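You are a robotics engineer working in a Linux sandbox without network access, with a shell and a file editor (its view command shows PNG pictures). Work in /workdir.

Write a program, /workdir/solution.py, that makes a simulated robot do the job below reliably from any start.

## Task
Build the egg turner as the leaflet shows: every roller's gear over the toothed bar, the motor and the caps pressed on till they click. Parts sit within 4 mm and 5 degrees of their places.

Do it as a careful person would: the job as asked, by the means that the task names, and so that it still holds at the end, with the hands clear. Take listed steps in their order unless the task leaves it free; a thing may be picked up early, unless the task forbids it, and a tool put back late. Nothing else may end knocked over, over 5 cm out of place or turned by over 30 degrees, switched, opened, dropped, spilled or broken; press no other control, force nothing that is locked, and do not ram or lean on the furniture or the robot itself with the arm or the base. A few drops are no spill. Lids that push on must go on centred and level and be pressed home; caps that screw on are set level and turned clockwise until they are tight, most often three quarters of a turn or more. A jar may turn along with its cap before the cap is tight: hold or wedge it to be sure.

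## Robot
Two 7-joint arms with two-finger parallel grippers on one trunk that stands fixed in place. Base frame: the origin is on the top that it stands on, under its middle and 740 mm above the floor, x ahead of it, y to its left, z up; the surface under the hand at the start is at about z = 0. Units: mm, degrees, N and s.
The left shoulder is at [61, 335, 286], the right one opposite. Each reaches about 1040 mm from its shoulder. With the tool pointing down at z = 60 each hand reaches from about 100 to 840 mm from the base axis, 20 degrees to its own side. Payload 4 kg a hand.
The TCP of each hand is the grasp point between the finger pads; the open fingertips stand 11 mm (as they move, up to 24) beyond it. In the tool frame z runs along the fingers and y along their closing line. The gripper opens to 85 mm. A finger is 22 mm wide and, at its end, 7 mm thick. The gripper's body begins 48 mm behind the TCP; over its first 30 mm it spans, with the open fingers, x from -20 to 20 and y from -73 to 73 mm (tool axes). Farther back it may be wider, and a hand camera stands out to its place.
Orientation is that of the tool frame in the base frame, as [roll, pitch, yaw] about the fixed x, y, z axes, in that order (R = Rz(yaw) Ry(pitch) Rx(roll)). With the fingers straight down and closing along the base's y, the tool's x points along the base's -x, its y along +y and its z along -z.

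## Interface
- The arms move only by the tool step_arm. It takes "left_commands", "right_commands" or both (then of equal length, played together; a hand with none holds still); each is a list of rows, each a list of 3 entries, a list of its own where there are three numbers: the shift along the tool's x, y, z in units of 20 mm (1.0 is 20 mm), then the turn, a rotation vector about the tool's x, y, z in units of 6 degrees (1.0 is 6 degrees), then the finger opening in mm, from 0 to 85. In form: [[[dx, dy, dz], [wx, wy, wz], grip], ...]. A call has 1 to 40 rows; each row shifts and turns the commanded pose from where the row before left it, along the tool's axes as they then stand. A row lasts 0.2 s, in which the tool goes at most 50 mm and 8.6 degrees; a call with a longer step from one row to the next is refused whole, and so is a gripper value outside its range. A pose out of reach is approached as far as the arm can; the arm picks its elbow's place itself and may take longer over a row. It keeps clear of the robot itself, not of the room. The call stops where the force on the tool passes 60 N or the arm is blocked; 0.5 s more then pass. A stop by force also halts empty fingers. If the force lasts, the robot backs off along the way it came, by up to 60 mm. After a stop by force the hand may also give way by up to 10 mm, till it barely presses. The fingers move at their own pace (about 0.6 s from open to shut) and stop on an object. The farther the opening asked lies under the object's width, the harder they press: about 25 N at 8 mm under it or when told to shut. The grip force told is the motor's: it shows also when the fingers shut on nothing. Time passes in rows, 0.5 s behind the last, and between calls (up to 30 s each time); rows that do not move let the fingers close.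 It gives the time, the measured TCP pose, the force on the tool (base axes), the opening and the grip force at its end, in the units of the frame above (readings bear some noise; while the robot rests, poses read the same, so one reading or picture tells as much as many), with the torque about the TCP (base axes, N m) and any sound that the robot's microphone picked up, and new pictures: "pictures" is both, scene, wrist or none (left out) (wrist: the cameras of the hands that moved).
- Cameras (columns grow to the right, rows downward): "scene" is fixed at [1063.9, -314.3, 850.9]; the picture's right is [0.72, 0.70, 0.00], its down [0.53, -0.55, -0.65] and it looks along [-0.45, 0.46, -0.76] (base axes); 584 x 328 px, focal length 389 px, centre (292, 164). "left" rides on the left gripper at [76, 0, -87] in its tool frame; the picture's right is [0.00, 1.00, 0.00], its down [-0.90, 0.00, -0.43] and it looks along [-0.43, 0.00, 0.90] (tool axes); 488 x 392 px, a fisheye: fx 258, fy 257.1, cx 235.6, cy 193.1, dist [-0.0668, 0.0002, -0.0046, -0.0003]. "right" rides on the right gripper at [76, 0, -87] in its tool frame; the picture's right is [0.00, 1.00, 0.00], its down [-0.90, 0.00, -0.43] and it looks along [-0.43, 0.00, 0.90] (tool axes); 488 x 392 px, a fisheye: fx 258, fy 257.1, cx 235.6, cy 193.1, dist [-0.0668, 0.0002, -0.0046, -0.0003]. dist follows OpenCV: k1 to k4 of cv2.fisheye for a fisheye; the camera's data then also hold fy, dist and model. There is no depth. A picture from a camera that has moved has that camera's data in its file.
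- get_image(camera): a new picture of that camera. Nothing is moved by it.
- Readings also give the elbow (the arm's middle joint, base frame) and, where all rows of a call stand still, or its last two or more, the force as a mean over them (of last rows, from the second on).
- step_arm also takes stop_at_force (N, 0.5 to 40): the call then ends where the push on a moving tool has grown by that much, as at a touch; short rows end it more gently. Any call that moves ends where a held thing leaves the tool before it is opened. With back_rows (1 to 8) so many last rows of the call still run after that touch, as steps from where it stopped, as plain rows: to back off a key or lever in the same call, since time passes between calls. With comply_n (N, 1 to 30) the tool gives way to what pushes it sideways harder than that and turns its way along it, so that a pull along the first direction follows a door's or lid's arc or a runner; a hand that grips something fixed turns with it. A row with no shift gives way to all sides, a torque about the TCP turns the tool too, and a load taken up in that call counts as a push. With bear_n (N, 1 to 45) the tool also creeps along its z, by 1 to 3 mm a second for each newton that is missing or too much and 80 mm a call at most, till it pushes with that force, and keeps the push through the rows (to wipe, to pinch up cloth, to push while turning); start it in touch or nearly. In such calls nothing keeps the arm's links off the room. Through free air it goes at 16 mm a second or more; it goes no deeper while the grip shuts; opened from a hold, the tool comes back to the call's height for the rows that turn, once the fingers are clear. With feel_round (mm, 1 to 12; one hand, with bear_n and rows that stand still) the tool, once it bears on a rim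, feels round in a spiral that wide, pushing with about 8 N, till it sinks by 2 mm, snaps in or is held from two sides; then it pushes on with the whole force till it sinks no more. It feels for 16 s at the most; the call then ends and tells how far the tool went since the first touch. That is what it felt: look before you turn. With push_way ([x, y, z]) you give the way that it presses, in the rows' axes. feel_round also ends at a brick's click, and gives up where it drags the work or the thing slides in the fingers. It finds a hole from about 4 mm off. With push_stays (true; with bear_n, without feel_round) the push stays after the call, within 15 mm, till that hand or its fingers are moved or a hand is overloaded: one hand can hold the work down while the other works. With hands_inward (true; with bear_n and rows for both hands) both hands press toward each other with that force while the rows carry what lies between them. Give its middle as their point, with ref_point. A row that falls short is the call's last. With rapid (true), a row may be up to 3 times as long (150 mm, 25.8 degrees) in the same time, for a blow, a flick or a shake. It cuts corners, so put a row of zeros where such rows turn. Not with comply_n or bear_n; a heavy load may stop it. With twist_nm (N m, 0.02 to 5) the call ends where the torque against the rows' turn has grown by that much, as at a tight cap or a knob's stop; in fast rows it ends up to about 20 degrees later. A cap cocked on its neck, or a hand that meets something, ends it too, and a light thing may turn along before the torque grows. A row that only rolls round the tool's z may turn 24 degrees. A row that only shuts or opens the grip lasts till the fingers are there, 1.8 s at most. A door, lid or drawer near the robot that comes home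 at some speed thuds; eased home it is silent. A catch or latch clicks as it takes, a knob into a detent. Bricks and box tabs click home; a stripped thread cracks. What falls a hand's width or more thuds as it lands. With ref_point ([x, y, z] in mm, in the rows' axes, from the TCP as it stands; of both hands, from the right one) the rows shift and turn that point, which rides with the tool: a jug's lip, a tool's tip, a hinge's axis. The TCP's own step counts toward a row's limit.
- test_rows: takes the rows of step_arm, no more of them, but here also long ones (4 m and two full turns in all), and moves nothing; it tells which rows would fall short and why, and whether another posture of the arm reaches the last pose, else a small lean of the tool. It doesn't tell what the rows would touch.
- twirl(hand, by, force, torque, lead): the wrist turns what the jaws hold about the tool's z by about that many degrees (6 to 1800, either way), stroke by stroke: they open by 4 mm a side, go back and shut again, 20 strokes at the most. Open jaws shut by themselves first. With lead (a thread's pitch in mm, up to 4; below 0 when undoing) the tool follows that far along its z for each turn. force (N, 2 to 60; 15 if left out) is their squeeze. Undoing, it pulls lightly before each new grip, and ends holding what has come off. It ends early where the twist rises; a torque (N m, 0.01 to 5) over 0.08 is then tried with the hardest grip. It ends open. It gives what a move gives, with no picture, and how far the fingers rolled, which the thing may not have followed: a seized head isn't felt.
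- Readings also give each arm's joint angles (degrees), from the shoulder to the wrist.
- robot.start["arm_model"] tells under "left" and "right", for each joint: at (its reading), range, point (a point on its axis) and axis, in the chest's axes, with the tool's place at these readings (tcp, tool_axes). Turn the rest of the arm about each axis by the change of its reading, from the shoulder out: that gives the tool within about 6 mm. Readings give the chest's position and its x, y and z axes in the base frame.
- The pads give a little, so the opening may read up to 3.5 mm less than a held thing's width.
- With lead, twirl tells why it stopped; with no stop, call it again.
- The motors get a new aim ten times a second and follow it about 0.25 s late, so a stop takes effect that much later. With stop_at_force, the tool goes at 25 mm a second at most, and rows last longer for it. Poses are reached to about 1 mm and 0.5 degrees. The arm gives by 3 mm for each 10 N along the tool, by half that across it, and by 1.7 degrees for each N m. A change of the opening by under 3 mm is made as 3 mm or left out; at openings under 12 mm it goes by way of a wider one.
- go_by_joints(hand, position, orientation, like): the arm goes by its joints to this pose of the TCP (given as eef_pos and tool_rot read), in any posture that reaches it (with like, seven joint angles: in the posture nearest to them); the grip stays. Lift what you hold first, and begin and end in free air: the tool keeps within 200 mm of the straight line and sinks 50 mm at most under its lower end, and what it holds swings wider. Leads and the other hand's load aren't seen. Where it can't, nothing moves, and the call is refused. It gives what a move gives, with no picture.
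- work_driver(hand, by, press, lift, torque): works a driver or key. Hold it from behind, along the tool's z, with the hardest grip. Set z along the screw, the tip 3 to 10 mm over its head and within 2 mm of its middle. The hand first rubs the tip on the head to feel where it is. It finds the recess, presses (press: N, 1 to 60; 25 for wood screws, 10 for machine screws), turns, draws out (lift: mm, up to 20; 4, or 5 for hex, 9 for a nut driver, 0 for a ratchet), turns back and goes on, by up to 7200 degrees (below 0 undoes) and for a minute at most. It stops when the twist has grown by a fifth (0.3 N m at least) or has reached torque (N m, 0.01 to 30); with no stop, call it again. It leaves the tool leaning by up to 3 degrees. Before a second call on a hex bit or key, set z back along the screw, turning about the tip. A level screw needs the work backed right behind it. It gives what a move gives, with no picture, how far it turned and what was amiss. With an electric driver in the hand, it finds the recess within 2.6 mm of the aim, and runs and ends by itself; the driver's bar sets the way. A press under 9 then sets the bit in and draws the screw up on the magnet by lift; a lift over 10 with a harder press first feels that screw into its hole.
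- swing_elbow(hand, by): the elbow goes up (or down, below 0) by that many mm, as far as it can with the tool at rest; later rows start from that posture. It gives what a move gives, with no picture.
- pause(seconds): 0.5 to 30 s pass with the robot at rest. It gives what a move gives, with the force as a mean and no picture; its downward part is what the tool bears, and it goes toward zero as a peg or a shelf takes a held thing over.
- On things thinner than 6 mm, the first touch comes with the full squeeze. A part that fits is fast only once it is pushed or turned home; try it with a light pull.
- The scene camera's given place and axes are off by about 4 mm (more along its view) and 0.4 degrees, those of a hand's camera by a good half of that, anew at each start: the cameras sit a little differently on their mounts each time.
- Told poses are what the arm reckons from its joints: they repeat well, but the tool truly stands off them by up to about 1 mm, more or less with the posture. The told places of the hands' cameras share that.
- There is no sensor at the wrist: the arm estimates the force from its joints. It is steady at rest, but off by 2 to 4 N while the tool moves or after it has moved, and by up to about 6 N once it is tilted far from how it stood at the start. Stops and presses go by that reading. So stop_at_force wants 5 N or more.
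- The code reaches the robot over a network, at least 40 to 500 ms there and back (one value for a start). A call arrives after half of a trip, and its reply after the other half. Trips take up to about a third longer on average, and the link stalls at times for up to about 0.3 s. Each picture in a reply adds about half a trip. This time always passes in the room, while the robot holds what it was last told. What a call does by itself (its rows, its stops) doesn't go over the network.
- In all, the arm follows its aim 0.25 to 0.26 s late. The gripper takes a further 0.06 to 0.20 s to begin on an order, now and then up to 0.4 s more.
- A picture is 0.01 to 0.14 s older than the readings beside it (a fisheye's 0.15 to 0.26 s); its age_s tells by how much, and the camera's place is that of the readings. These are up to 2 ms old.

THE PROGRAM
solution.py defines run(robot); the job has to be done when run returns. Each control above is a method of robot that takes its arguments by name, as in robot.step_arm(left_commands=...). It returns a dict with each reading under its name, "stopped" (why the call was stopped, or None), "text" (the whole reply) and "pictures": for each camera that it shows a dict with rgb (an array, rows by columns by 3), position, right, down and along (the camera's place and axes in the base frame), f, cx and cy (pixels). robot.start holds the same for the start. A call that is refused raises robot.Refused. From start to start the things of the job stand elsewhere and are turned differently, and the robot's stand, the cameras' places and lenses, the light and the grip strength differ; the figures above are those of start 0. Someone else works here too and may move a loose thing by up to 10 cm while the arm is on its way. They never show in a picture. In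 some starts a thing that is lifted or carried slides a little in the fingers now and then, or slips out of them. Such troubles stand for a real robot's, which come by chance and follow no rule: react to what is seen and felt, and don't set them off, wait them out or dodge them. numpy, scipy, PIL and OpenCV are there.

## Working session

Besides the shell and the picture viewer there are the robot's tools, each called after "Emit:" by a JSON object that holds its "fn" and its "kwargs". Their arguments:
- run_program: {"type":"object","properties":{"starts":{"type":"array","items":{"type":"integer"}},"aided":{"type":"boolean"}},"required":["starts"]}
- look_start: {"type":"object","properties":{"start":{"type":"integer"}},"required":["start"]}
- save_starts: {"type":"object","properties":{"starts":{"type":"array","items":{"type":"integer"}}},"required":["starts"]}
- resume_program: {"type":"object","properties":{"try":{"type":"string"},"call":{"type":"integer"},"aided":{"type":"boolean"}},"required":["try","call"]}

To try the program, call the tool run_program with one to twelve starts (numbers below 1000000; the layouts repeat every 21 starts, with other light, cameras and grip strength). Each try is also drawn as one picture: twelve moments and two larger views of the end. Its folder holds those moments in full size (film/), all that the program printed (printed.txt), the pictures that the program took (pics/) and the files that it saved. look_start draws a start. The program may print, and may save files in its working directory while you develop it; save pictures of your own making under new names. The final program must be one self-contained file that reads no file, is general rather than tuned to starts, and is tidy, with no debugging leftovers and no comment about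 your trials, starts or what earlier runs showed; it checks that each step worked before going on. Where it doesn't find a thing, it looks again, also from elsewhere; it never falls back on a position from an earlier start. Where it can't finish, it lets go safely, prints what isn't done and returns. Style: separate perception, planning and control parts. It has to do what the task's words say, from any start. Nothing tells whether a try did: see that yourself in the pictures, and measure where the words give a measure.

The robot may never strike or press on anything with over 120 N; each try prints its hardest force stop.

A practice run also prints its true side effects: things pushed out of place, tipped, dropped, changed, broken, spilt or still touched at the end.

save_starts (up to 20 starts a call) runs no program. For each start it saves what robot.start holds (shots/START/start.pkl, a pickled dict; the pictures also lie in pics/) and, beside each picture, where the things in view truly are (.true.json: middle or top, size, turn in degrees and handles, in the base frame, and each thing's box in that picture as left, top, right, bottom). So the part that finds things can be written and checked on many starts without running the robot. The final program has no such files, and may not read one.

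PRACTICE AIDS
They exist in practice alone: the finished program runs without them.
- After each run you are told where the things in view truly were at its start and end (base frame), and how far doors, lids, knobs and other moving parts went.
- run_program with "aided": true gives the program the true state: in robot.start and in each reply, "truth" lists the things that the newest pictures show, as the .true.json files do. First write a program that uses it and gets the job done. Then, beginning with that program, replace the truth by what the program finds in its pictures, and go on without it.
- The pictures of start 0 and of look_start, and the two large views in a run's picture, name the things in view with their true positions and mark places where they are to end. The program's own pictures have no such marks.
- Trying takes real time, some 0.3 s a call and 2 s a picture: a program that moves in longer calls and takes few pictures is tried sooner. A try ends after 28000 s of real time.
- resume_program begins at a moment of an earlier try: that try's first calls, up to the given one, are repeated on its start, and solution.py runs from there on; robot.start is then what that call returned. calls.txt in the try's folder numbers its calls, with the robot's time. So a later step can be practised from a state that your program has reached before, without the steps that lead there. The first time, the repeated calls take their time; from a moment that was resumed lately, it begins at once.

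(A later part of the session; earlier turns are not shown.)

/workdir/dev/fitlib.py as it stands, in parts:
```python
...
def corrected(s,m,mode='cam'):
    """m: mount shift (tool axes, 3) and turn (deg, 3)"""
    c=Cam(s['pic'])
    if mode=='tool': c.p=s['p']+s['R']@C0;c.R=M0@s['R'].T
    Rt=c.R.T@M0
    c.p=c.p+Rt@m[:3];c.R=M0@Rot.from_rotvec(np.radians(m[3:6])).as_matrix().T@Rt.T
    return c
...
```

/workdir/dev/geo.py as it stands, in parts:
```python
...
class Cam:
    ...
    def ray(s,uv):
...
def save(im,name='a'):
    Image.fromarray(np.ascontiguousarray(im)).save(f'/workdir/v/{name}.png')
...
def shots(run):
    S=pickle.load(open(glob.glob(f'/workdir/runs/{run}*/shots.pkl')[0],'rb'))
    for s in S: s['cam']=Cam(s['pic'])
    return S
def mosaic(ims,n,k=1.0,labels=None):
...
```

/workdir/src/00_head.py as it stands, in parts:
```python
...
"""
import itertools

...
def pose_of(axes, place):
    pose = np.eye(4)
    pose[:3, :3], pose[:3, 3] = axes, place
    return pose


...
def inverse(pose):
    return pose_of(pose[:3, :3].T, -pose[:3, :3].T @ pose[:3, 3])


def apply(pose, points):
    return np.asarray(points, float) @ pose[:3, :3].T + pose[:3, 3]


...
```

Emit:
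{"fn": "run_program", "kwargs": {"starts": [0,1,2,3,4,5,8,10,13,14,18,19], "aided": true}}

```text
start 0: the program ran to its end; ended at 63 s after 17 calls; force stops 0; side effects: none; picture: runs/009_start0/film.png
truly, at the start (base frame, mm): toothed bar middle [581.0, 380.0, 41.0], turned 180.0 degrees; egg roller middle [710.0, -135.0, 26.0], turned 180.0 degrees; egg roller middle [658.0, -135.0, 26.0], turned 180.0 degrees; egg roller middle [606.0, -135.0, 26.0], turned 180.0 degrees; egg roller middle [554.0, -135.0, 26.0], turned 180.0 degrees; egg roller middle [502.0, -135.0, 26.0], turned 180.0 degrees; egg roller middle [450.0, -135.0, 26.0], turned 180.0 degrees; keeper strip middle [580.0, 430.0, 23.0], turned 180.0 degrees; lane divider middle [580.0, 532.0, 24.0], turned 180.0 degrees; keeper strip middle [580.0, 482.0, 23.0], turned 180.0 degrees; lane divider middle [580.0, 578.0, 24.0], turned 180.0 degrees; drive arm middle [690.0, 300.0, 22.0], turned 90.0 degrees; push cap middle [662.0, -22.0, 17.0], turned -104.0 degrees; push cap middle [609.0, -22.0, 17.0], turned 85.0 degrees; push cap middle [757.0, 59.0, 8.0], turned 86.0 degrees; push cap middle [758.0, 156.0, 8.0], turned -93.0 degrees
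truly, at the end (base frame, mm): toothed bar middle [581.0, 380.0, 41.0], turned 180.0 degrees; egg roller middle [710.0, -135.0, 26.0], turned 180.0 degrees; egg roller middle [658.0, -135.0, 26.0], turned 180.0 degrees; egg roller middle [606.0, -135.0, 26.0], turned 180.0 degrees; egg roller middle [554.0, -135.0, 26.0], turned 180.0 degrees; egg roller middle [502.0, -135.0, 26.0], turned 180.0 degrees; egg roller middle [450.0, -135.0, 26.0], turned 180.0 degrees; keeper strip middle [580.0, 430.0, 23.0], turned 180.0 degrees; lane divider middle [580.0, 532.0, 24.0], turned 180.0 degrees; keeper strip middle [580.0, 482.0, 23.0], turned 180.0 degrees; lane divider middle [580.0, 578.0, 24.0], turned 180.0 degrees; drive arm middle [690.0, 300.0, 22.0], turned 90.0 degrees; push cap middle [662.0, -22.0, 17.0], turned -104.0 degrees; push cap middle [609.0, -22.0, 17.0], turned 85.0 degrees; push cap middle [757.0, 59.0, 8.0], turned 86.0 degrees; push cap middle [758.0, 156.0, 8.0], turned -93.0 degrees
J right 6.7 [-18.8, 20.4, 1.4, 86.3, -0.5, 73.5, 20.5] None [ 0.6  0.1  0.  -0.  -0.3 -0.2]
J left 16.3 [-20.3, 20.4, -0.8, 86.5, 0.4, 73.4, 19.5] None [-0.1  0.   0.3  0.  -0.2  0. ]

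start 1: the program ran to its end; ended at 64 s after 17 calls; force stops 0; side effects: none; picture: runs/009_start1/film.png
truly, at the start (base frame, mm): toothed bar middle [581.0, 380.0, 41.0], turned 180.0 degrees; egg roller middle [710.0, -135.0, 26.0], turned 180.0 degrees; egg roller middle [658.0, -135.0, 26.0], turned 180.0 degrees; egg roller middle [606.0, -135.0, 26.0], turned 180.0 degrees; egg roller middle [554.0, -135.0, 26.0], turned 180.0 degrees; egg roller middle [502.0, -135.0, 26.0], turned 180.0 degrees; egg roller middle [450.0, -135.0, 26.0], turned 180.0 degrees; keeper strip middle [580.0, 430.0, 23.0], turned 180.0 degrees; lane divider middle [580.0, 532.0, 24.0], turned 180.0 degrees; keeper strip middle [580.0, 482.0, 23.0], turned 180.0 degrees; lane divider middle [580.0, 578.0, 24.0], turned 180.0 degrees; drive arm middle [690.0, 300.0, 22.0], turned 90.0 degrees; push cap middle [680.0, 162.0, 17.0], turned 51.0 degrees; push cap middle [739.0, 201.0, 17.0], turned -2.0 degrees; push cap middle [750.0, 105.0, 8.0], turned -166.0 degrees; push cap middle [649.0, -18.0, 17.0], turned -27.0 degrees
truly, at the end (base frame, mm): toothed bar middle [581.0, 380.0, 41.0], turned 180.0 degrees; egg roller middle [710.0, -135.0, 26.0], turned 180.0 degrees; egg roller middle [658.0, -135.0, 26.0], turned 180.0 degrees; egg roller middle [606.0, -135.0, 26.0], turned 180.0 degrees; egg roller middle [554.0, -135.0, 26.0], turned 180.0 degrees; egg roller middle [502.0, -135.0, 26.0], turned 180.0 degrees; egg roller middle [450.0, -135.0, 26.0], turned 180.0 degrees; keeper strip middle [580.0, 430.0, 23.0], turned 180.0 degrees; lane divider middle [580.0, 532.0, 24.0], turned 180.0 degrees; keeper strip middle [580.0,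 482.0, 23.0], turned 180.0 degrees; lane divider middle [580.0, 578.0, 24.0], turned 180.0 degrees; drive arm middle [690.0, 300.0, 22.0], turned 90.0 degrees; push cap middle [680.0, 162.0, 17.0], turned 51.0 degrees; push cap middle [739.0, 201.0, 17.0], turned -2.0 degrees; push cap middle [750.0, 105.0, 8.0], turned -166.0 degrees; push cap middle [649.0, -18.0, 17.0], turned -27.0 degrees
J right 6.8 [-19.5, 20.2, 0.8, 86.6, -0.5, 73.3, 20.6] None [ 0.   0.2 -0.2  0.3 -0.  -0.2]
J left 15.9 [-19.4, 20.3, 0.5, 86.5, -0.1, 73.4, 19.7] None [ 0.1  0.6  0.3 -0.  -0.3 -0.1]

start 2: the program ran to its end; ended at 60 s after 17 calls; force stops 0; side effects: none; picture: runs/009_start2/film.png
truly, at the start (base frame, mm): toothed bar middle [581.0, 380.0, 41.0], turned 180.0 degrees; egg roller middle [710.0, -135.0, 26.0], turned 180.0 degrees; egg roller middle [658.0, -135.0, 26.0], turned 180.0 degrees; egg roller middle [606.0, -135.0, 26.0], turned 180.0 degrees; egg roller middle [554.0, -135.0, 26.0], turned 180.0 degrees; egg roller middle [502.0, -135.0, 26.0], turned 180.0 degrees; egg roller middle [450.0, -135.0, 26.0], turned 180.0 degrees; keeper strip middle [580.0, 430.0, 23.0], turned 180.0 degrees; lane divider middle [580.0, 532.0, 24.0], turned 180.0 degrees; keeper strip middle [580.0, 482.0, 23.0], turned 180.0 degrees; lane divider middle [580.0, 578.0, 24.0], turned 180.0 degrees; drive arm middle [690.0, 300.0, 22.0], turned 90.0 degrees; push cap middle [749.0, 200.0, 8.0], turned -49.0 degrees; push cap middle [736.0, 70.0, 17.0], turned 76.0 degrees; push cap middle [716.0, 156.0, 17.0], turned 92.0 degrees; push cap middle [767.0, 3.0, 8.0], turned -91.0 degrees
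truly, at the end (base frame, mm): toothed bar middle [581.0, 380.0, 41.0], turned 180.0 degrees; egg roller middle [710.0, -135.0, 26.0], turned 180.0 degrees; egg roller middle [658.0, -135.0, 26.0], turned 180.0 degrees; egg roller middle [606.0, -135.0, 26.0], turned 180.0 degrees; egg roller middle [554.0, -135.0, 26.0], turned 180.0 degrees; egg roller middle [502.0, -135.0, 26.0], turned 180.0 degrees; egg roller middle [450.0, -135.0, 26.0], turned 180.0 degrees; keeper strip middle [580.0, 430.0, 23.0], turned 180.0 degrees; lane divider middle [580.0, 532.0, 24.0], turned 180.0 degrees; keeper strip middle [580.0, 482.0, 23.0], turned 180.0 degrees; lane divider middle [580.0, 578.0, 24.0], turned 180.0 degrees; drive arm middle [690.0, 300.0, 22.0], turned 90.0 degrees; push cap middle [749.0, 200.0, 8.0], turned -49.0 degrees; push cap middle [736.0, 70.0, 17.0], turned 76.0 degrees; push cap middle [716.0, 156.0, 17.0], turned 92.0 degrees; push cap middle [767.0, 3.0, 8.0], turned -91.0 degrees
J right 6.7 [-19.4, 20.3, 0.6, 86.6, -0.3, 73.4, 20.0] None [-0.3 -0.2  0.1  0.1 -0.1  0.1]
J left 14.2 [-19.4, 20.1, 0.5, 86.7, -0.1, 73.1, 19.8] None [ 0.   0.1 -0.3  0.1 -0.  -0.1]

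start 3: the program ran to its end; ended at 60 s after 17 calls; force stops 0; side effects: none; picture: runs/009_start3/film.png
truly, at the start (base frame, mm): toothed bar middle [631.0, 330.0, 41.0], turned 180.0 degrees; egg roller middle [760.0, -185.0, 26.0], turned 180.0 degrees; egg roller middle [708.0, -185.0, 26.0], turned 180.0 degrees; egg roller middle [656.0, -185.0, 26.0], turned 180.0 degrees; egg roller middle [604.0, -185.0, 26.0], turned 180.0 degrees; egg roller middle [552.0, -185.0, 26.0], turned 180.0 degrees; egg roller middle [500.0, -185.0, 26.0], turned 180.0 degrees; keeper strip middle [630.0, 380.0, 23.0], turned 180.0 degrees; lane divider middle [630.0, 482.0, 24.0], turned 180.0 degrees; keeper strip middle [630.0, 432.0, 23.0], turned 180.0 degrees; lane divider middle [630.0, 528.0, 24.0], turned 180.0 degrees; drive arm middle [740.0, 250.0, 22.0], turned 90.0 degrees; push cap middle [765.0, -63.0, 17.0], turned -17.0 degrees; push cap middle [780.0, 156.0, 17.0], turned 160.0 degrees; push cap middle [723.0, -20.0, 17.0], turned -63.0 degrees; push cap middle [759.0, 292.0, 17.0], turned -76.0 degrees
truly, at the end (base frame, mm): toothed bar middle [631.0, 330.0, 41.0], turned 180.0 degrees; egg roller middle [760.0, -185.0, 26.0], turned 180.0 degrees; egg roller middle [708.0, -185.0, 26.0], turned 180.0 degrees; egg roller middle [656.0, -185.0, 26.0], turned 180.0 degrees; egg roller middle [604.0, -185.0, 26.0], turned 180.0 degrees; egg roller middle [552.0, -185.0, 26.0], turned 180.0 degrees; egg roller middle [500.0, -185.0, 26.0], turned 180.0 degrees; keeper strip middle [630.0, 380.0, 23.0], turned 180.0 degrees; lane divider middle [630.0, 482.0, 24.0], turned 180.0 degrees; keeper strip middle [630.0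, 432.0, 23.0], turned 180.0 degrees; lane divider middle [630.0, 528.0, 24.0], turned 180.0 degrees; drive arm middle [740.0, 250.0, 22.0], turned 90.0 degrees; push cap middle [765.0, -63.0, 17.0], turned -17.0 degrees; push cap middle [780.0, 156.0, 17.0], turned 160.0 degrees; push cap middle [723.0, -20.0, 17.0], turned -63.0 degrees; push cap middle [759.0, 292.0, 17.0], turned -76.0 degrees
J right 6.7 [-19.8, 20.2, 0.3, 86.6, -0.3, 73.3, 20.3] None [-0.2  0.1 -0.4  0.2 -0.  -0.2]
J left 14.1 [-21.9, 20.4, -2.7, 86.6, 0.8, 73.3, 19.1] None [-0.4  0.2  0.5 -0.2 -0.1  0.1]

start 4: the program ran to its end; ended at 63 s after 17 calls; force stops 0; side effects: none; picture: runs/009_start4/film.png
truly, at the start (base frame, mm): toothed bar middle [580.0, 380.0, 41.0], turned -180.0 degrees; egg roller middle [711.0, -135.0, 26.0], turned -180.0 degrees; egg roller middle [659.0, -135.0, 26.0], turned -180.0 degrees; egg roller middle [607.0, -135.0, 26.0], turned -180.0 degrees; egg roller middle [555.0, -135.0, 26.0], turned -180.0 degrees; egg roller middle [503.0, -135.0, 26.0], turned -180.0 degrees; egg roller middle [451.0, -135.0, 26.0], turned -180.0 degrees; keeper strip middle [580.0, 430.0, 23.0], turned -180.0 degrees; lane divider middle [580.0, 532.0, 24.0], turned -180.0 degrees; keeper strip middle [580.0, 482.0, 23.0], turned -180.0 degrees; lane divider middle [580.0, 578.0, 24.0], turned -180.0 degrees; drive arm middle [690.0, 300.0, 22.0], turned 90.0 degrees; push cap middle [666.0, 14.0, 17.0], turned -134.0 degrees; push cap middle [580.0, -10.0, 17.0], turned -108.0 degrees; push cap middle [718.0, 89.0, 17.0], turned 20.0 degrees; push cap middle [726.0, 159.0, 17.0], turned -168.0 degrees
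truly, at the end (base frame, mm): toothed bar middle [580.0, 380.0, 41.0], turned -180.0 degrees; egg roller middle [711.0, -135.0, 26.0], turned -180.0 degrees; egg roller middle [659.0, -135.0, 26.0], turned -180.0 degrees; egg roller middle [607.0, -135.0, 26.0], turned -180.0 degrees; egg roller middle [555.0, -135.0, 26.0], turned -180.0 degrees; egg roller middle [503.0, -135.0, 26.0], turned -180.0 degrees; egg roller middle [451.0, -135.0, 26.0], turned -180.0 degrees; keeper strip middle [580.0, 430.0, 23.0], turned -180.0 degrees; lane divider middle [580.0, 532.0, 24.0], turned -180.0 degrees; keeper strip middle [580.0, 482.0, 23.0], turned -180.0 degrees; lane divider middle [580.0, 578.0, 24.0], turned -180.0 degrees; drive arm middle [690.0, 300.0, 22.0], turned 90.0 degrees; push cap middle [666.0, 14.0, 17.0], turned -134.0 degrees; push cap middle [580.0, -10.0, 17.0], turned -108.0 degrees; push cap middle [718.0, 89.0, 17.0], turned 20.0 degrees; push cap middle [726.0, 159.0, 17.0], turned -168.0 degrees
J right 6.7 [-19.2, 20.3, 1.0, 86.5, -0.3, 73.5, 20.1] None [-0.1  0.2  0.1  0.1 -0.3  0.1]
J left 15.7 [-18.6, 20.3, 1.7, 86.6, -0.5, 73.3, 20.2] None [ 0.   0.3  0.4 -0.  -0.2 -0.2]

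start 5: the program ran to its end; ended at 64 s after 17 calls; force stops 0; side effects: none; picture: runs/009_start5/film.png
truly, at the start (base frame, mm): toothed bar middle [581.0, 330.0, 41.0], turned 180.0 degrees; egg roller middle [710.0, -185.0, 26.0], turned 180.0 degrees; egg roller middle [658.0, -185.0, 26.0], turned 180.0 degrees; egg roller middle [606.0, -185.0, 26.0], turned 180.0 degrees; egg roller middle [554.0, -185.0, 26.0], turned 180.0 degrees; egg roller middle [502.0, -185.0, 26.0], turned 180.0 degrees; egg roller middle [450.0, -185.0, 26.0], turned 180.0 degrees; keeper strip middle [580.0, 380.0, 23.0], turned 180.0 degrees; lane divider middle [580.0, 482.0, 24.0], turned 180.0 degrees; keeper strip middle [580.0, 432.0, 23.0], turned 180.0 degrees; lane divider middle [580.0, 528.0, 24.0], turned 180.0 degrees; drive arm middle [690.0, 250.0, 22.0], turned 90.0 degrees; push cap middle [749.0, -309.0, 8.0], turned 149.0 degrees; push cap middle [719.0, 18.0, 17.0], turned -53.0 degrees; push cap middle [659.0, -58.0, 17.0], turned 169.0 degrees; push cap middle [723.0, -26.0, 17.0], turned -96.0 degrees
truly, at the end (base frame, mm): toothed bar middle [581.0, 330.0, 41.0], turned 180.0 degrees; egg roller middle [710.0, -185.0, 26.0], turned 180.0 degrees; egg roller middle [658.0, -185.0, 26.0], turned 180.0 degrees; egg roller middle [606.0, -185.0, 26.0], turned 180.0 degrees; egg roller middle [554.0, -185.0, 26.0], turned 180.0 degrees; egg roller middle [502.0, -185.0, 26.0], turned 180.0 degrees; egg roller middle [450.0, -185.0, 26.0], turned 180.0 degrees; keeper strip middle [580.0, 380.0, 23.0], turned 180.0 degrees; lane divider middle [580.0, 482.0, 24.0], turned 180.0 degrees; keeper strip middle [580.0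, 432.0, 23.0], turned 180.0 degrees; lane divider middle [580.0, 528.0, 24.0], turned 180.0 degrees; drive arm middle [690.0, 250.0, 22.0], turned 90.0 degrees; push cap middle [749.0, -309.0, 8.0], turned 149.0 degrees; push cap middle [719.0, 18.0, 17.0], turned -53.0 degrees; push cap middle [659.0, -58.0, 17.0], turned 169.0 degrees; push cap middle [723.0, -26.0, 17.0], turned -96.0 degrees
J right 7.1 [-18.5, 20.2, 1.9, 86.7, -0.7, 73.3, 20.5] None [ 0.   0.   0.4  0.1 -0.2  0. ]
J left 13.3 [-20.3, 20.4, -0.9, 86.5, 0.5, 73.4, 19.5] None [-0.1 -0.2  0.6  0.1 -0.3  0.1]

start 8: the program ran to its end; ended at 64 s after 17 calls; force stops 0; side effects: none; picture: runs/009_start8/film.png
truly, at the start (base frame, mm): toothed bar middle [580.0, 380.0, 41.0], turned -180.0 degrees; egg roller middle [711.0, -135.0, 26.0], turned -180.0 degrees; egg roller middle [659.0, -135.0, 26.0], turned -180.0 degrees; egg roller middle [607.0, -135.0, 26.0], turned -180.0 degrees; egg roller middle [555.0, -135.0, 26.0], turned -180.0 degrees; egg roller middle [503.0, -135.0, 26.0], turned -180.0 degrees; egg roller middle [451.0, -135.0, 26.0], turned -180.0 degrees; keeper strip middle [580.0, 430.0, 23.0], turned -180.0 degrees; lane divider middle [580.0, 532.0, 24.0], turned -180.0 degrees; keeper strip middle [580.0, 482.0, 23.0], turned -180.0 degrees; lane divider middle [580.0, 578.0, 24.0], turned -180.0 degrees; drive arm middle [690.0, 300.0, 22.0], turned 90.0 degrees; push cap middle [717.0, 123.0, 17.0], turned 42.0 degrees; push cap middle [722.0, 349.0, 17.0], turned -42.0 degrees; push cap middle [748.0, 257.0, 8.0], turned -79.0 degrees; push cap middle [698.0, 174.0, 17.0], turned -9.0 degrees
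truly, at the end (base frame, mm): toothed bar middle [580.0, 380.0, 41.0], turned -180.0 degrees; egg roller middle [711.0, -135.0, 26.0], turned -180.0 degrees; egg roller middle [659.0, -135.0, 26.0], turned -180.0 degrees; egg roller middle [607.0, -135.0, 26.0], turned -180.0 degrees; egg roller middle [555.0, -135.0, 26.0], turned -180.0 degrees; egg roller middle [503.0, -135.0, 26.0], turned -180.0 degrees; egg roller middle [451.0, -135.0, 26.0], turned -180.0 degrees; keeper strip middle [580.0, 430.0, 23.0], turned -180.0 degrees; lane divider middle [580.0, 532.0, 24.0], turned -180.0 degrees; keeper strip middle [580.0, 482.0, 23.0], turned -180.0 degrees; lane divider middle [580.0, 578.0, 24.0], turned -180.0 degrees; drive arm middle [690.0, 300.0, 22.0], turned 90.0 degrees; push cap middle [717.0, 123.0, 17.0], turned 42.0 degrees; push cap middle [722.0, 349.0, 17.0], turned -42.0 degrees; push cap middle [748.0, 257.0, 8.0], turned -79.0 degrees; push cap middle [698.0, 174.0, 17.0], turned -9.0 degrees
J right 6.7 [-19.1, 20.2, 1.3, 86.6, -0.7, 73.3, 20.7] None [ 0.   0.3 -0.2  0.2 -0.  -0.2]
J left 13.7 [-20.8, 20.0, -1.3, 86.8, 0.3, 72.9, 19.7] None [ 0.1  0.  -0.3 -0.1  0.3  0.2]

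start 10: the program ran to its end; ended at 61 s after 17 calls; force stops 0; side effects: none; picture: runs/009_start10/film.png
truly, at the start (base frame, mm): toothed bar middle [581.0, 380.0, 41.0], turned 180.0 degrees; egg roller middle [710.0, -135.0, 26.0], turned 180.0 degrees; egg roller middle [658.0, -135.0, 26.0], turned 180.0 degrees; egg roller middle [606.0, -135.0, 26.0], turned 180.0 degrees; egg roller middle [554.0, -135.0, 26.0], turned 180.0 degrees; egg roller middle [502.0, -135.0, 26.0], turned 180.0 degrees; egg roller middle [450.0, -135.0, 26.0], turned 180.0 degrees; keeper strip middle [580.0, 430.0, 23.0], turned 180.0 degrees; lane divider middle [580.0, 532.0, 24.0], turned 180.0 degrees; keeper strip middle [580.0, 482.0, 23.0], turned 180.0 degrees; lane divider middle [580.0, 578.0, 24.0], turned 180.0 degrees; drive arm middle [690.0, 300.0, 22.0], turned 90.0 degrees; push cap middle [751.0, 182.0, 8.0], turned -90.0 degrees; push cap middle [739.0, -10.0, 17.0], turned -24.0 degrees; push cap middle [635.0, -22.0, 17.0], turned 121.0 degrees; push cap middle [709.0, 235.0, 17.0], turned 72.0 degrees
truly, at the end (base frame, mm): toothed bar middle [581.0, 380.0, 41.0], turned 180.0 degrees; egg roller middle [710.0, -135.0, 26.0], turned 180.0 degrees; egg roller middle [658.0, -135.0, 26.0], turned 180.0 degrees; egg roller middle [606.0, -135.0, 26.0], turned 180.0 degrees; egg roller middle [554.0, -135.0, 26.0], turned 180.0 degrees; egg roller middle [502.0, -135.0, 26.0], turned 180.0 degrees; egg roller middle [450.0, -135.0, 26.0], turned 180.0 degrees; keeper strip middle [580.0, 430.0, 23.0], turned 180.0 degrees; lane divider middle [580.0, 532.0, 24.0], turned 180.0 degrees; keeper strip middle [580.0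, 482.0, 23.0], turned 180.0 degrees; lane divider middle [580.0, 578.0, 24.0], turned 180.0 degrees; drive arm middle [690.0, 300.0, 22.0], turned 90.0 degrees; push cap middle [751.0, 182.0, 8.0], turned -90.0 degrees; push cap middle [739.0, -10.0, 17.0], turned -24.0 degrees; push cap middle [635.0, -22.0, 17.0], turned 121.0 degrees; push cap middle [709.0, 235.0, 17.0], turned 72.0 degrees
J right 6.5 [-19.1, 20.3, 1.2, 86.5, -0.6, 73.4, 20.3] None [-0.1  0.3  0.   0.2 -0.1  0.1]
J left 13.7 [-20.8, 20.3, -1.4, 86.6, 0.4, 73.3, 19.6] None [-0.1  0.2  0.2 -0.1 -0.1  0.2]

start 13: the program ran to its end; ended at 64 s after 17 calls; force stops 0; side effects: none; picture: runs/009_start13/film.png
truly, at the start (base frame, mm): toothed bar middle [581.0, 380.0, 41.0], turned 180.0 degrees; egg roller middle [710.0, -135.0, 26.0], turned 180.0 degrees; egg roller middle [658.0, -135.0, 26.0], turned 180.0 degrees; egg roller middle [606.0, -135.0, 26.0], turned 180.0 degrees; egg roller middle [554.0, -135.0, 26.0], turned 180.0 degrees; egg roller middle [502.0, -135.0, 26.0], turned 180.0 degrees; egg roller middle [450.0, -135.0, 26.0], turned 180.0 degrees; keeper strip middle [580.0, 430.0, 23.0], turned 180.0 degrees; lane divider middle [580.0, 532.0, 24.0], turned 180.0 degrees; keeper strip middle [580.0, 482.0, 23.0], turned 180.0 degrees; lane divider middle [580.0, 578.0, 24.0], turned 180.0 degrees; drive arm middle [690.0, 300.0, 22.0], turned 90.0 degrees; push cap middle [678.0, 98.0, 17.0], turned 88.0 degrees; push cap middle [635.0, -19.0, 17.0], turned -123.0 degrees; push cap middle [702.0, 332.0, 17.0], turned 160.0 degrees; push cap middle [649.0, 336.0, 17.0], turned -108.0 degrees
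truly, at the end (base frame, mm): toothed bar middle [581.0, 380.0, 41.0], turned 180.0 degrees; egg roller middle [710.0, -135.0, 26.0], turned 180.0 degrees; egg roller middle [658.0, -135.0, 26.0], turned 180.0 degrees; egg roller middle [606.0, -135.0, 26.0], turned 180.0 degrees; egg roller middle [554.0, -135.0, 26.0], turned 180.0 degrees; egg roller middle [502.0, -135.0, 26.0], turned 180.0 degrees; egg roller middle [450.0, -135.0, 26.0], turned 180.0 degrees; keeper strip middle [580.0, 430.0, 23.0], turned 180.0 degrees; lane divider middle [580.0, 532.0, 24.0], turned 180.0 degrees; keeper strip middle [580.0, 482.0, 23.0], turned 180.0 degrees; lane divider middle [580.0, 578.0, 24.0], turned 180.0 degrees; drive arm middle [690.0, 300.0, 22.0], turned 90.0 degrees; push cap middle [678.0, 98.0, 17.0], turned 88.0 degrees; push cap middle [635.0, -19.0, 17.0], turned -123.0 degrees; push cap middle [702.0, 332.0, 17.0], turned 160.0 degrees; push cap middle [649.0, 336.0, 17.0], turned -108.0 degrees
J right 6.7 [-20.0, 20.3, -0.3, 86.5, 0.2, 73.4, 19.5] None [ 0.1  0.1 -0.3 -0.1 -0.2 -0. ]
J left 13.8 [-21.0, 20.3, -1.7, 86.5, 0.6, 73.3, 19.0] None [ 0.6  0.1 -0.1 -0.  -0.1 -0.2]

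start 14: the program ran to its end; ended at 63 s after 17 calls; force stops 0; side effects: none; picture: runs/009_start14/film.png
truly, at the start (base frame, mm): toothed bar middle [580.0, 380.0, 41.0], turned -180.0 degrees; egg roller middle [711.0, -135.0, 26.0], turned -180.0 degrees; egg roller middle [659.0, -135.0, 26.0], turned -180.0 degrees; egg roller middle [607.0, -135.0, 26.0], turned -180.0 degrees; egg roller middle [555.0, -135.0, 26.0], turned -180.0 degrees; egg roller middle [503.0, -135.0, 26.0], turned -180.0 degrees; egg roller middle [451.0, -135.0, 26.0], turned -180.0 degrees; keeper strip middle [580.0, 430.0, 23.0], turned -180.0 degrees; lane divider middle [580.0, 532.0, 24.0], turned -180.0 degrees; keeper strip middle [580.0, 482.0, 23.0], turned -180.0 degrees; lane divider middle [580.0, 578.0, 24.0], turned -180.0 degrees; drive arm middle [690.0, 300.0, 22.0], turned 90.0 degrees; push cap middle [588.0, -4.0, 17.0], turned -178.0 degrees; push cap middle [630.0, -7.0, 17.0], turned -38.0 degrees; push cap middle [761.0, 224.0, 8.0], turned 87.0 degrees; push cap middle [751.0, 375.0, 8.0], turned -50.0 degrees
truly, at the end (base frame, mm): toothed bar middle [580.0, 380.0, 41.0], turned -180.0 degrees; egg roller middle [711.0, -135.0, 26.0], turned -180.0 degrees; egg roller middle [659.0, -135.0, 26.0], turned -180.0 degrees; egg roller middle [607.0, -135.0, 26.0], turned -180.0 degrees; egg roller middle [555.0, -135.0, 26.0], turned -180.0 degrees; egg roller middle [503.0, -135.0, 26.0], turned -180.0 degrees; egg roller middle [451.0, -135.0, 26.0], turned -180.0 degrees; keeper strip middle [580.0, 430.0, 23.0], turned -180.0 degrees; lane divider middle [580.0, 532.0, 24.0], turned -180.0 degrees; keeper strip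 middle [580.0, 482.0, 23.0], turned -180.0 degrees; lane divider middle [580.0, 578.0, 24.0], turned -180.0 degrees; drive arm middle [690.0, 300.0, 22.0], turned 90.0 degrees; push cap middle [588.0, -4.0, 17.0], turned -178.0 degrees; push cap middle [630.0, -7.0, 17.0], turned -38.0 degrees; push cap middle [761.0, 224.0, 8.0], turned 87.0 degrees; push cap middle [751.0, 375.0, 8.0], turned -50.0 degrees
J right 8.7 [-20.4, 20.2, -0.6, 86.7, 0.1, 73.0, 19.6] None [0.5 0.3 0.4 0.1 0.1 0.1]
J left 16.6 [-20.5, 20.1, -0.9, 86.9, 0.2, 72.8, 19.7] None [ 0.1  0.2  0.1 -0.   0.3  0.1]

start 18: the program ran to its end; ended at 67 s after 17 calls; force stops 0; side effects: none; picture: runs/009_start18/film.png
truly, at the start (base frame, mm): toothed bar middle [581.0, 380.0, 41.0], turned 180.0 degrees; egg roller middle [710.0, -135.0, 26.0], turned 180.0 degrees; egg roller middle [658.0, -135.0, 26.0], turned 180.0 degrees; egg roller middle [606.0, -135.0, 26.0], turned 180.0 degrees; egg roller middle [554.0, -135.0, 26.0], turned 180.0 degrees; egg roller middle [502.0, -135.0, 26.0], turned 180.0 degrees; egg roller middle [450.0, -135.0, 26.0], turned 180.0 degrees; keeper strip middle [580.0, 430.0, 23.0], turned 180.0 degrees; lane divider middle [580.0, 532.0, 24.0], turned 180.0 degrees; keeper strip middle [580.0, 482.0, 23.0], turned 180.0 degrees; lane divider middle [580.0, 578.0, 24.0], turned 180.0 degrees; drive arm middle [690.0, 300.0, 22.0], turned 90.0 degrees; push cap middle [718.0, 263.0, 17.0], turned 110.0 degrees; push cap middle [656.0, 3.0, 17.0], turned -19.0 degrees; push cap middle [595.0, -10.0, 17.0], turned 136.0 degrees; push cap middle [758.0, 374.0, 8.0], turned 73.0 degrees
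truly, at the end (base frame, mm): toothed bar middle [581.0, 380.0, 41.0], turned 180.0 degrees; egg roller middle [710.0, -135.0, 26.0], turned 180.0 degrees; egg roller middle [658.0, -135.0, 26.0], turned 180.0 degrees; egg roller middle [606.0, -135.0, 26.0], turned 180.0 degrees; egg roller middle [554.0, -135.0, 26.0], turned 180.0 degrees; egg roller middle [502.0, -135.0, 26.0], turned 180.0 degrees; egg roller middle [450.0, -135.0, 26.0], turned 180.0 degrees; keeper strip middle [580.0, 430.0, 23.0], turned 180.0 degrees; lane divider middle [580.0, 532.0, 24.0], turned 180.0 degrees; keeper strip middle [580.0, 482.0, 23.0], turned 180.0 degrees; lane divider middle [580.0, 578.0, 24.0], turned 180.0 degrees; drive arm middle [690.0, 300.0, 22.0], turned 90.0 degrees; push cap middle [718.0, 263.0, 17.0], turned 110.0 degrees; push cap middle [656.0, 3.0, 17.0], turned -19.0 degrees; push cap middle [595.0, -10.0, 17.0], turned 136.0 degrees; push cap middle [758.0, 374.0, 8.0], turned 73.0 degrees
J right 6.8 [-19.7, 20.3, 0.3, 86.4, -0.2, 73.5, 20.2] None [ 0.3  0.  -0.4  0.2 -0.1 -0.2]
J left 16.3 [-19.0, 20.2, 1.1, 86.6, -0.3, 73.3, 19.9] None [ 0.5  0.1 -0.2 -0.  -0.1 -0.1]

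start 19: the program ran to its end; ended at 62 s after 17 calls; force stops 0; side effects: none; picture: runs/009_start19/film.png
truly, at the start (base frame, mm): toothed bar middle [581.0, 380.0, 41.0], turned 180.0 degrees; egg roller middle [710.0, -135.0, 26.0], turned 180.0 degrees; egg roller middle [658.0, -135.0, 26.0], turned 180.0 degrees; egg roller middle [606.0, -135.0, 26.0], turned 180.0 degrees; egg roller middle [554.0, -135.0, 26.0], turned 180.0 degrees; egg roller middle [502.0, -135.0, 26.0], turned 180.0 degrees; egg roller middle [450.0, -135.0, 26.0], turned 180.0 degrees; keeper strip middle [580.0, 430.0, 23.0], turned 180.0 degrees; lane divider middle [580.0, 532.0, 24.0], turned 180.0 degrees; keeper strip middle [580.0, 482.0, 23.0], turned 180.0 degrees; lane divider middle [580.0, 578.0, 24.0], turned 180.0 degrees; drive arm middle [690.0, 300.0, 22.0], turned 90.0 degrees; push cap middle [668.0, -22.0, 17.0], turned -180.0 degrees; push cap middle [681.0, 213.0, 17.0], turned -34.0 degrees; push cap middle [684.0, 261.0, 17.0], turned 138.0 degrees; push cap middle [727.0, 237.0, 17.0], turned 80.0 degrees
truly, at the end (base frame, mm): toothed bar middle [581.0, 380.0, 41.0], turned 180.0 degrees; egg roller middle [710.0, -135.0, 26.0], turned 180.0 degrees; egg roller middle [658.0, -135.0, 26.0], turned 180.0 degrees; egg roller middle [606.0, -135.0, 26.0], turned 180.0 degrees; egg roller middle [554.0, -135.0, 26.0], turned 180.0 degrees; egg roller middle [502.0, -135.0, 26.0], turned 180.0 degrees; egg roller middle [450.0, -135.0, 26.0], turned 180.0 degrees; keeper strip middle [580.0, 430.0, 23.0], turned 180.0 degrees; lane divider middle [580.0, 532.0, 24.0], turned 180.0 degrees; keeper strip middle [580.0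, 482.0, 23.0], turned 180.0 degrees; lane divider middle [580.0, 578.0, 24.0], turned 180.0 degrees; drive arm middle [690.0, 300.0, 22.0], turned 90.0 degrees; push cap middle [668.0, -22.0, 17.0], turned -180.0 degrees; push cap middle [681.0, 213.0, 17.0], turned -34.0 degrees; push cap middle [684.0, 261.0, 17.0], turned 138.0 degrees; push cap middle [727.0, 237.0, 17.0], turned 80.0 degrees
J right 6.6 [-19.3, 20.2, 0.8, 86.6, -0.3, 73.2, 20.3] None [ 0.2  0.   0.1  0.1 -0.1 -0.1]
J left 15.5 [-19.1, 20.1, 0.7, 86.9, 0.0, 73.0, 19.6] None [-0.3  0.2  0.1  0.3 -0.  -0.2]
```

```bash
cd /workdir; cat > src/10_shapes.py <<'E'
# ======================================================================================
# Shapes
# ======================================================================================

def box(xs, ys, zs):
    return np.array(list(itertools.product(xs, ys, zs)), float)


def lathe(profile, at=(0, 0, 0), axis=2, sides=20):
    """The corners of a round solid, from (radius, height) pairs along one axis."""
    angles = (np.arange(sides) + 0.5) * 2 * np.pi / sides
    grow = 2 / (1 + np.cos(np.pi / sides))
    corners = [(grow * r * np.cos(a), grow * r * np.sin(a), h) for r, h in profile for a in angles]
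    return np.roll(corners, (axis + 1) % 3, axis=1) + np.asarray(at, float)


def merlons(ends, gaps, gap, across, top, chamfer):
    """The pieces of a wall along x that stand between chamfered gaps."""
    pieces = []
    for start, end in zip([ends[0]] + [g + gap / 2 for g in gaps],
                          [g - gap / 2 for g in gaps] + [ends[1]]):
        narrow = (start + chamfer * (start != ends[0]), end - chamfer * (end != ends[1]))
        pieces.append(np.vstack([box((start, end), across, (1, top - 3)), box(narrow, across, [top])]))
    return pieces


class Shape:
    """A union of convex solids. The coloured ones give the outline that is sought in pictures."""

    def __init__(self, coloured, others=(), spacing=2.5):
        self.solids = list(coloured) + list(others)
        self.coloured = len(coloured)
        self.corners = np.vstack(self.solids)
        self.low, self.high = self.corners.min(0), self.corners.max(0)
        hulls = [ConvexHull(solid) for solid in self.solids]
        faces = [np.unique(np.round(hull.equations, 5), axis=0) for hull in hulls]
        self.planes = np.vstack(faces)
        self.firsts = np.cumsum([0] + [len(f) for f in faces[:-1]])
        samples = [s for hull in hulls[:self.coloured] for s in self._edge_samples(hull, spacing)]
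        self.points, self.tangents, self.normals = (np.array(c) for c in zip(*samples))
        self.skin = self.points[self.distance(self.points) > -0.1]

    @staticmethod
    def _edge_samples(hull, spacing):
        normals = hull.equations[:, :3]
        for face, (corners, neighbours) in enumerate(zip(hull.simplices, hull.neighbors)):
            for k, other in enumerate(neighbours):
                if other > face and normals[face] @ normals[other] < 0.9999:
                    a, b = hull.points[np.delete(corners, k)]
                    length = np.linalg.norm(b - a)
                    count = max(1, int(length / spacing))
                    for share in (np.arange(count) + 0.5) / count:
                        yield a + (b - a) * share, (b - a) / length, (normals[face], normals[other])

    def distance(self, points):
        """About how far each point lies outside the shape; below zero inside it."""
        heights = points @ self.planes[:, :3].T + self.planes[:, 3]
        return np.maximum.reduceat(heights, self.firsts, axis=1).min(1)

    def cast(self, pose, eye, rays, coloured_only=False):
        """How far along each ray the shape is met when it stands at pose; inf for a miss."""
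        eye, rays = apply(inverse(pose), eye), rays @ pose[:3, :3] + 1e-9
        near, far = np.sort([(self.low - eye) / rays, (self.high - eye) / rays], axis=0)
        close = np.nonzero((near.max(1) < far.min(1)) & (far.min(1) > 0))[0]
        depth = np.full(len(rays), np.inf)
        for batch in np.array_split(close, 1 + len(close) // 4000) if len(close) else ():
            slope = rays[batch] @ self.planes[:, :3].T + 1e-12
            reach = -(self.planes[:, :3] @ eye + self.planes[:, 3]) / slope
            enter = np.maximum.reduceat(np.where(slope < 0, reach, -np.inf), self.firsts, axis=1)
            leave = np.minimum.reduceat(np.where(slope > 0, reach, np.inf), self.firsts, axis=1)
            hits = np.where((enter < leave) & (enter > 0), enter, np.inf)
            depth[batch] = hits[:, :self.coloured if coloured_only else None].min(1)
        return depth


# The frame's x runs toward the motor's platform and its y toward the rear wall.
FLOOR, WALL_TOP, PIN_TOP = 3.0, 33.0, 51.0
NOTCHES = (-90, -54, -18, 18, 54, 90)
SLOTS = (-30, 20)
PINS = tuple(itertools.product((-117, 117), (-82, 82)))
MOTOR_X, BAR_Y, BAR_PIN_X, MOTOR_TOP = 155.0, 68.0, 129.7, 30.0


def pin(x, y, foot, top, radius=3.0):
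    return lathe([(radius, foot), (radius, top - 2), (radius - 1.2, top)], (x, y, 0), sides=12)


def frame_shape():
    solids = [box((-130, 190), (-90, 90), (0, FLOOR)), box((-130, -122), (44, 74), (0, 18)),
              box((-120, 184.5), (58.5, 61.5), (1, 7)), box((130, 184.5), (74, 77), (1, 7)),
              pin(MOTOR_X, 0, 1, 10, 5)]
    for side in (-1, 1):
        long_wall, end_wall = (74 * side, 90 * side), (122 * side, 130 * side)
        solids += [box((-130, 130), long_wall, (0, 20.3)), box(end_wall, (-54, 44), (0, 43)),
                   box((141.5, 168.5), (27 * side, 29 * side), (1, 7))]
        solids += merlons((-130, 130), NOTCHES, 6.6, long_wall, WALL_TOP, 3)
        solids += [piece[:, (1, 0, 2)] for piece in merlons((-54, 44), SLOTS, 5, end_wall, 53, 2)]
    return Shape(solids + [pin(x, y, 20, PIN_TOP) for x, y in PINS])


def motor_shape():
    bevel = 1.7
    body = np.vstack([box((-19, 19), (bevel - 23, 23 - bevel), (0, MOTOR_TOP - bevel)),
                      box((bevel - 19, 19 - bevel), (-23, 23), (0, MOTOR_TOP - bevel)),
                      box((bevel - 19, 19 - bevel), (bevel - 23, 23 - bevel), [MOTOR_TOP])])
    return Shape([body], [pin(0, 0, 10, 43.5)], spacing=1.5)


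def fingertip(opening):
    """How far the fingertips stand beyond the TCP: they swing on links as they close."""
    link = 57.15
    return 11 + np.sqrt(link ** 2 - (opening / 2 - 5) ** 2) - np.sqrt(link ** 2 - 37.6 ** 2)


@functools.lru_cache(maxsize=None)
def gripper_shape(opening):
    """The hand in its tool frame, at an opening in whole millimetres."""
    tip, inner = fingertip(opening), opening / 2
    solids = [box((-20, 20), (-45, 45), (-80, -46)), lathe([(46, -230), (46, -85), (36, -70)], sides=12)]
    for side in (-1, 1):
        solids += [box((-11, 11), (side * inner, side * (inner + 7.5)), (tip - 37, tip)),
                   box((-8, 8), (side * inner, side * (inner + 13.5)), (tip - 44, tip - 5)),
                   np.vstack([box((-14, 14), (side * inner, side * (inner + 15)), [tip - 37]),
                              box((-14, 14), [side * (inner + 32)], [tip - 45]),
                              box((-20, 20), (side * 5, side * 70), (-84, -68))])]
    return Shape(solids + [box((50, 100), (-22, 22), (-130, -98))], spacing=5)


FRAME_SHAPE = frame_shape()
BAR_SHAPE = Shape([box((-138.5, 138.5), (-5.5, 5.5), (0, 7)), box((114.5, 138.5), (-5.5, 5.5), (1, 30))],
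                  [pin(BAR_PIN_X, 0, 10, 43)])
ROLLER_SHAPE = Shape([lathe([(11, -72.5), (11, 62)], axis=0)],
                     [lathe([(12.3, 62), (12.3, 72.5)], axis=0),
                      lathe([(2.25, -88), (2.25, 88)], axis=0, sides=8)])
KEEPER_SHAPE = Shape([box((-130, 130), (-8, 8), (-4, 4))], spacing=2)
DRIVE_ARM_SHAPE = Shape([box((-43, 43), (-9, 9), (-4, 4))], spacing=1.5)
DIVIDER_SHAPE = Shape([box((-130, 130), (-2, 2), (-6.5, 14.5)), box((-120.5, 120.5), (-2, 2), (-14.5, 0))],
                      spacing=2)
CAP_SHAPE = Shape([lathe([(8.0, -7.5), (8.5, 4), (8.5, 6.3), (7.3, 7.5)], sides=32)], spacing=1.5)
MOTOR_SHAPE = motor_shape()


E
sed -i 's/^import itertools/import functools\nimport itertools/' src/00_head.py
cat > dev/t.py <<'E'
from geo import *
exec(open('/workdir/src/00_head.py').read());exec(open('/workdir/src/10_shapes.py').read())
S=shots('005');m=np.array([-.39,1.46,2.1,-.04,.2,-.07])
import fitlib
ims=[]
for i in (9,43,44,45,46):
    s=S[i];c=fitlib.corrected(s,m,'tool');T=pose_of(s['R'],s['p'])
    j,k=np.meshgrid(np.arange(488),np.arange(392));uv=np.stack([j,k],-1).reshape(-1,2)
    d=gripper_shape(int(round(s['w']))).cast(T,c.p,c.ray(uv)).reshape(392,488)
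    im=(255*(c.rgb/255.)**.6).astype(np.uint8);e=cv2.morphologyEx(np.isfinite(d).astype(np.uint8),cv2.MORPH_GRADIENT,np.ones((2,2)))
    im[e>0]=(255,0,255);ims.append(im[170:])
save(mosaic(ims,3,1.2))
E
cd dev; python t.py
```

```text
(no output)
```

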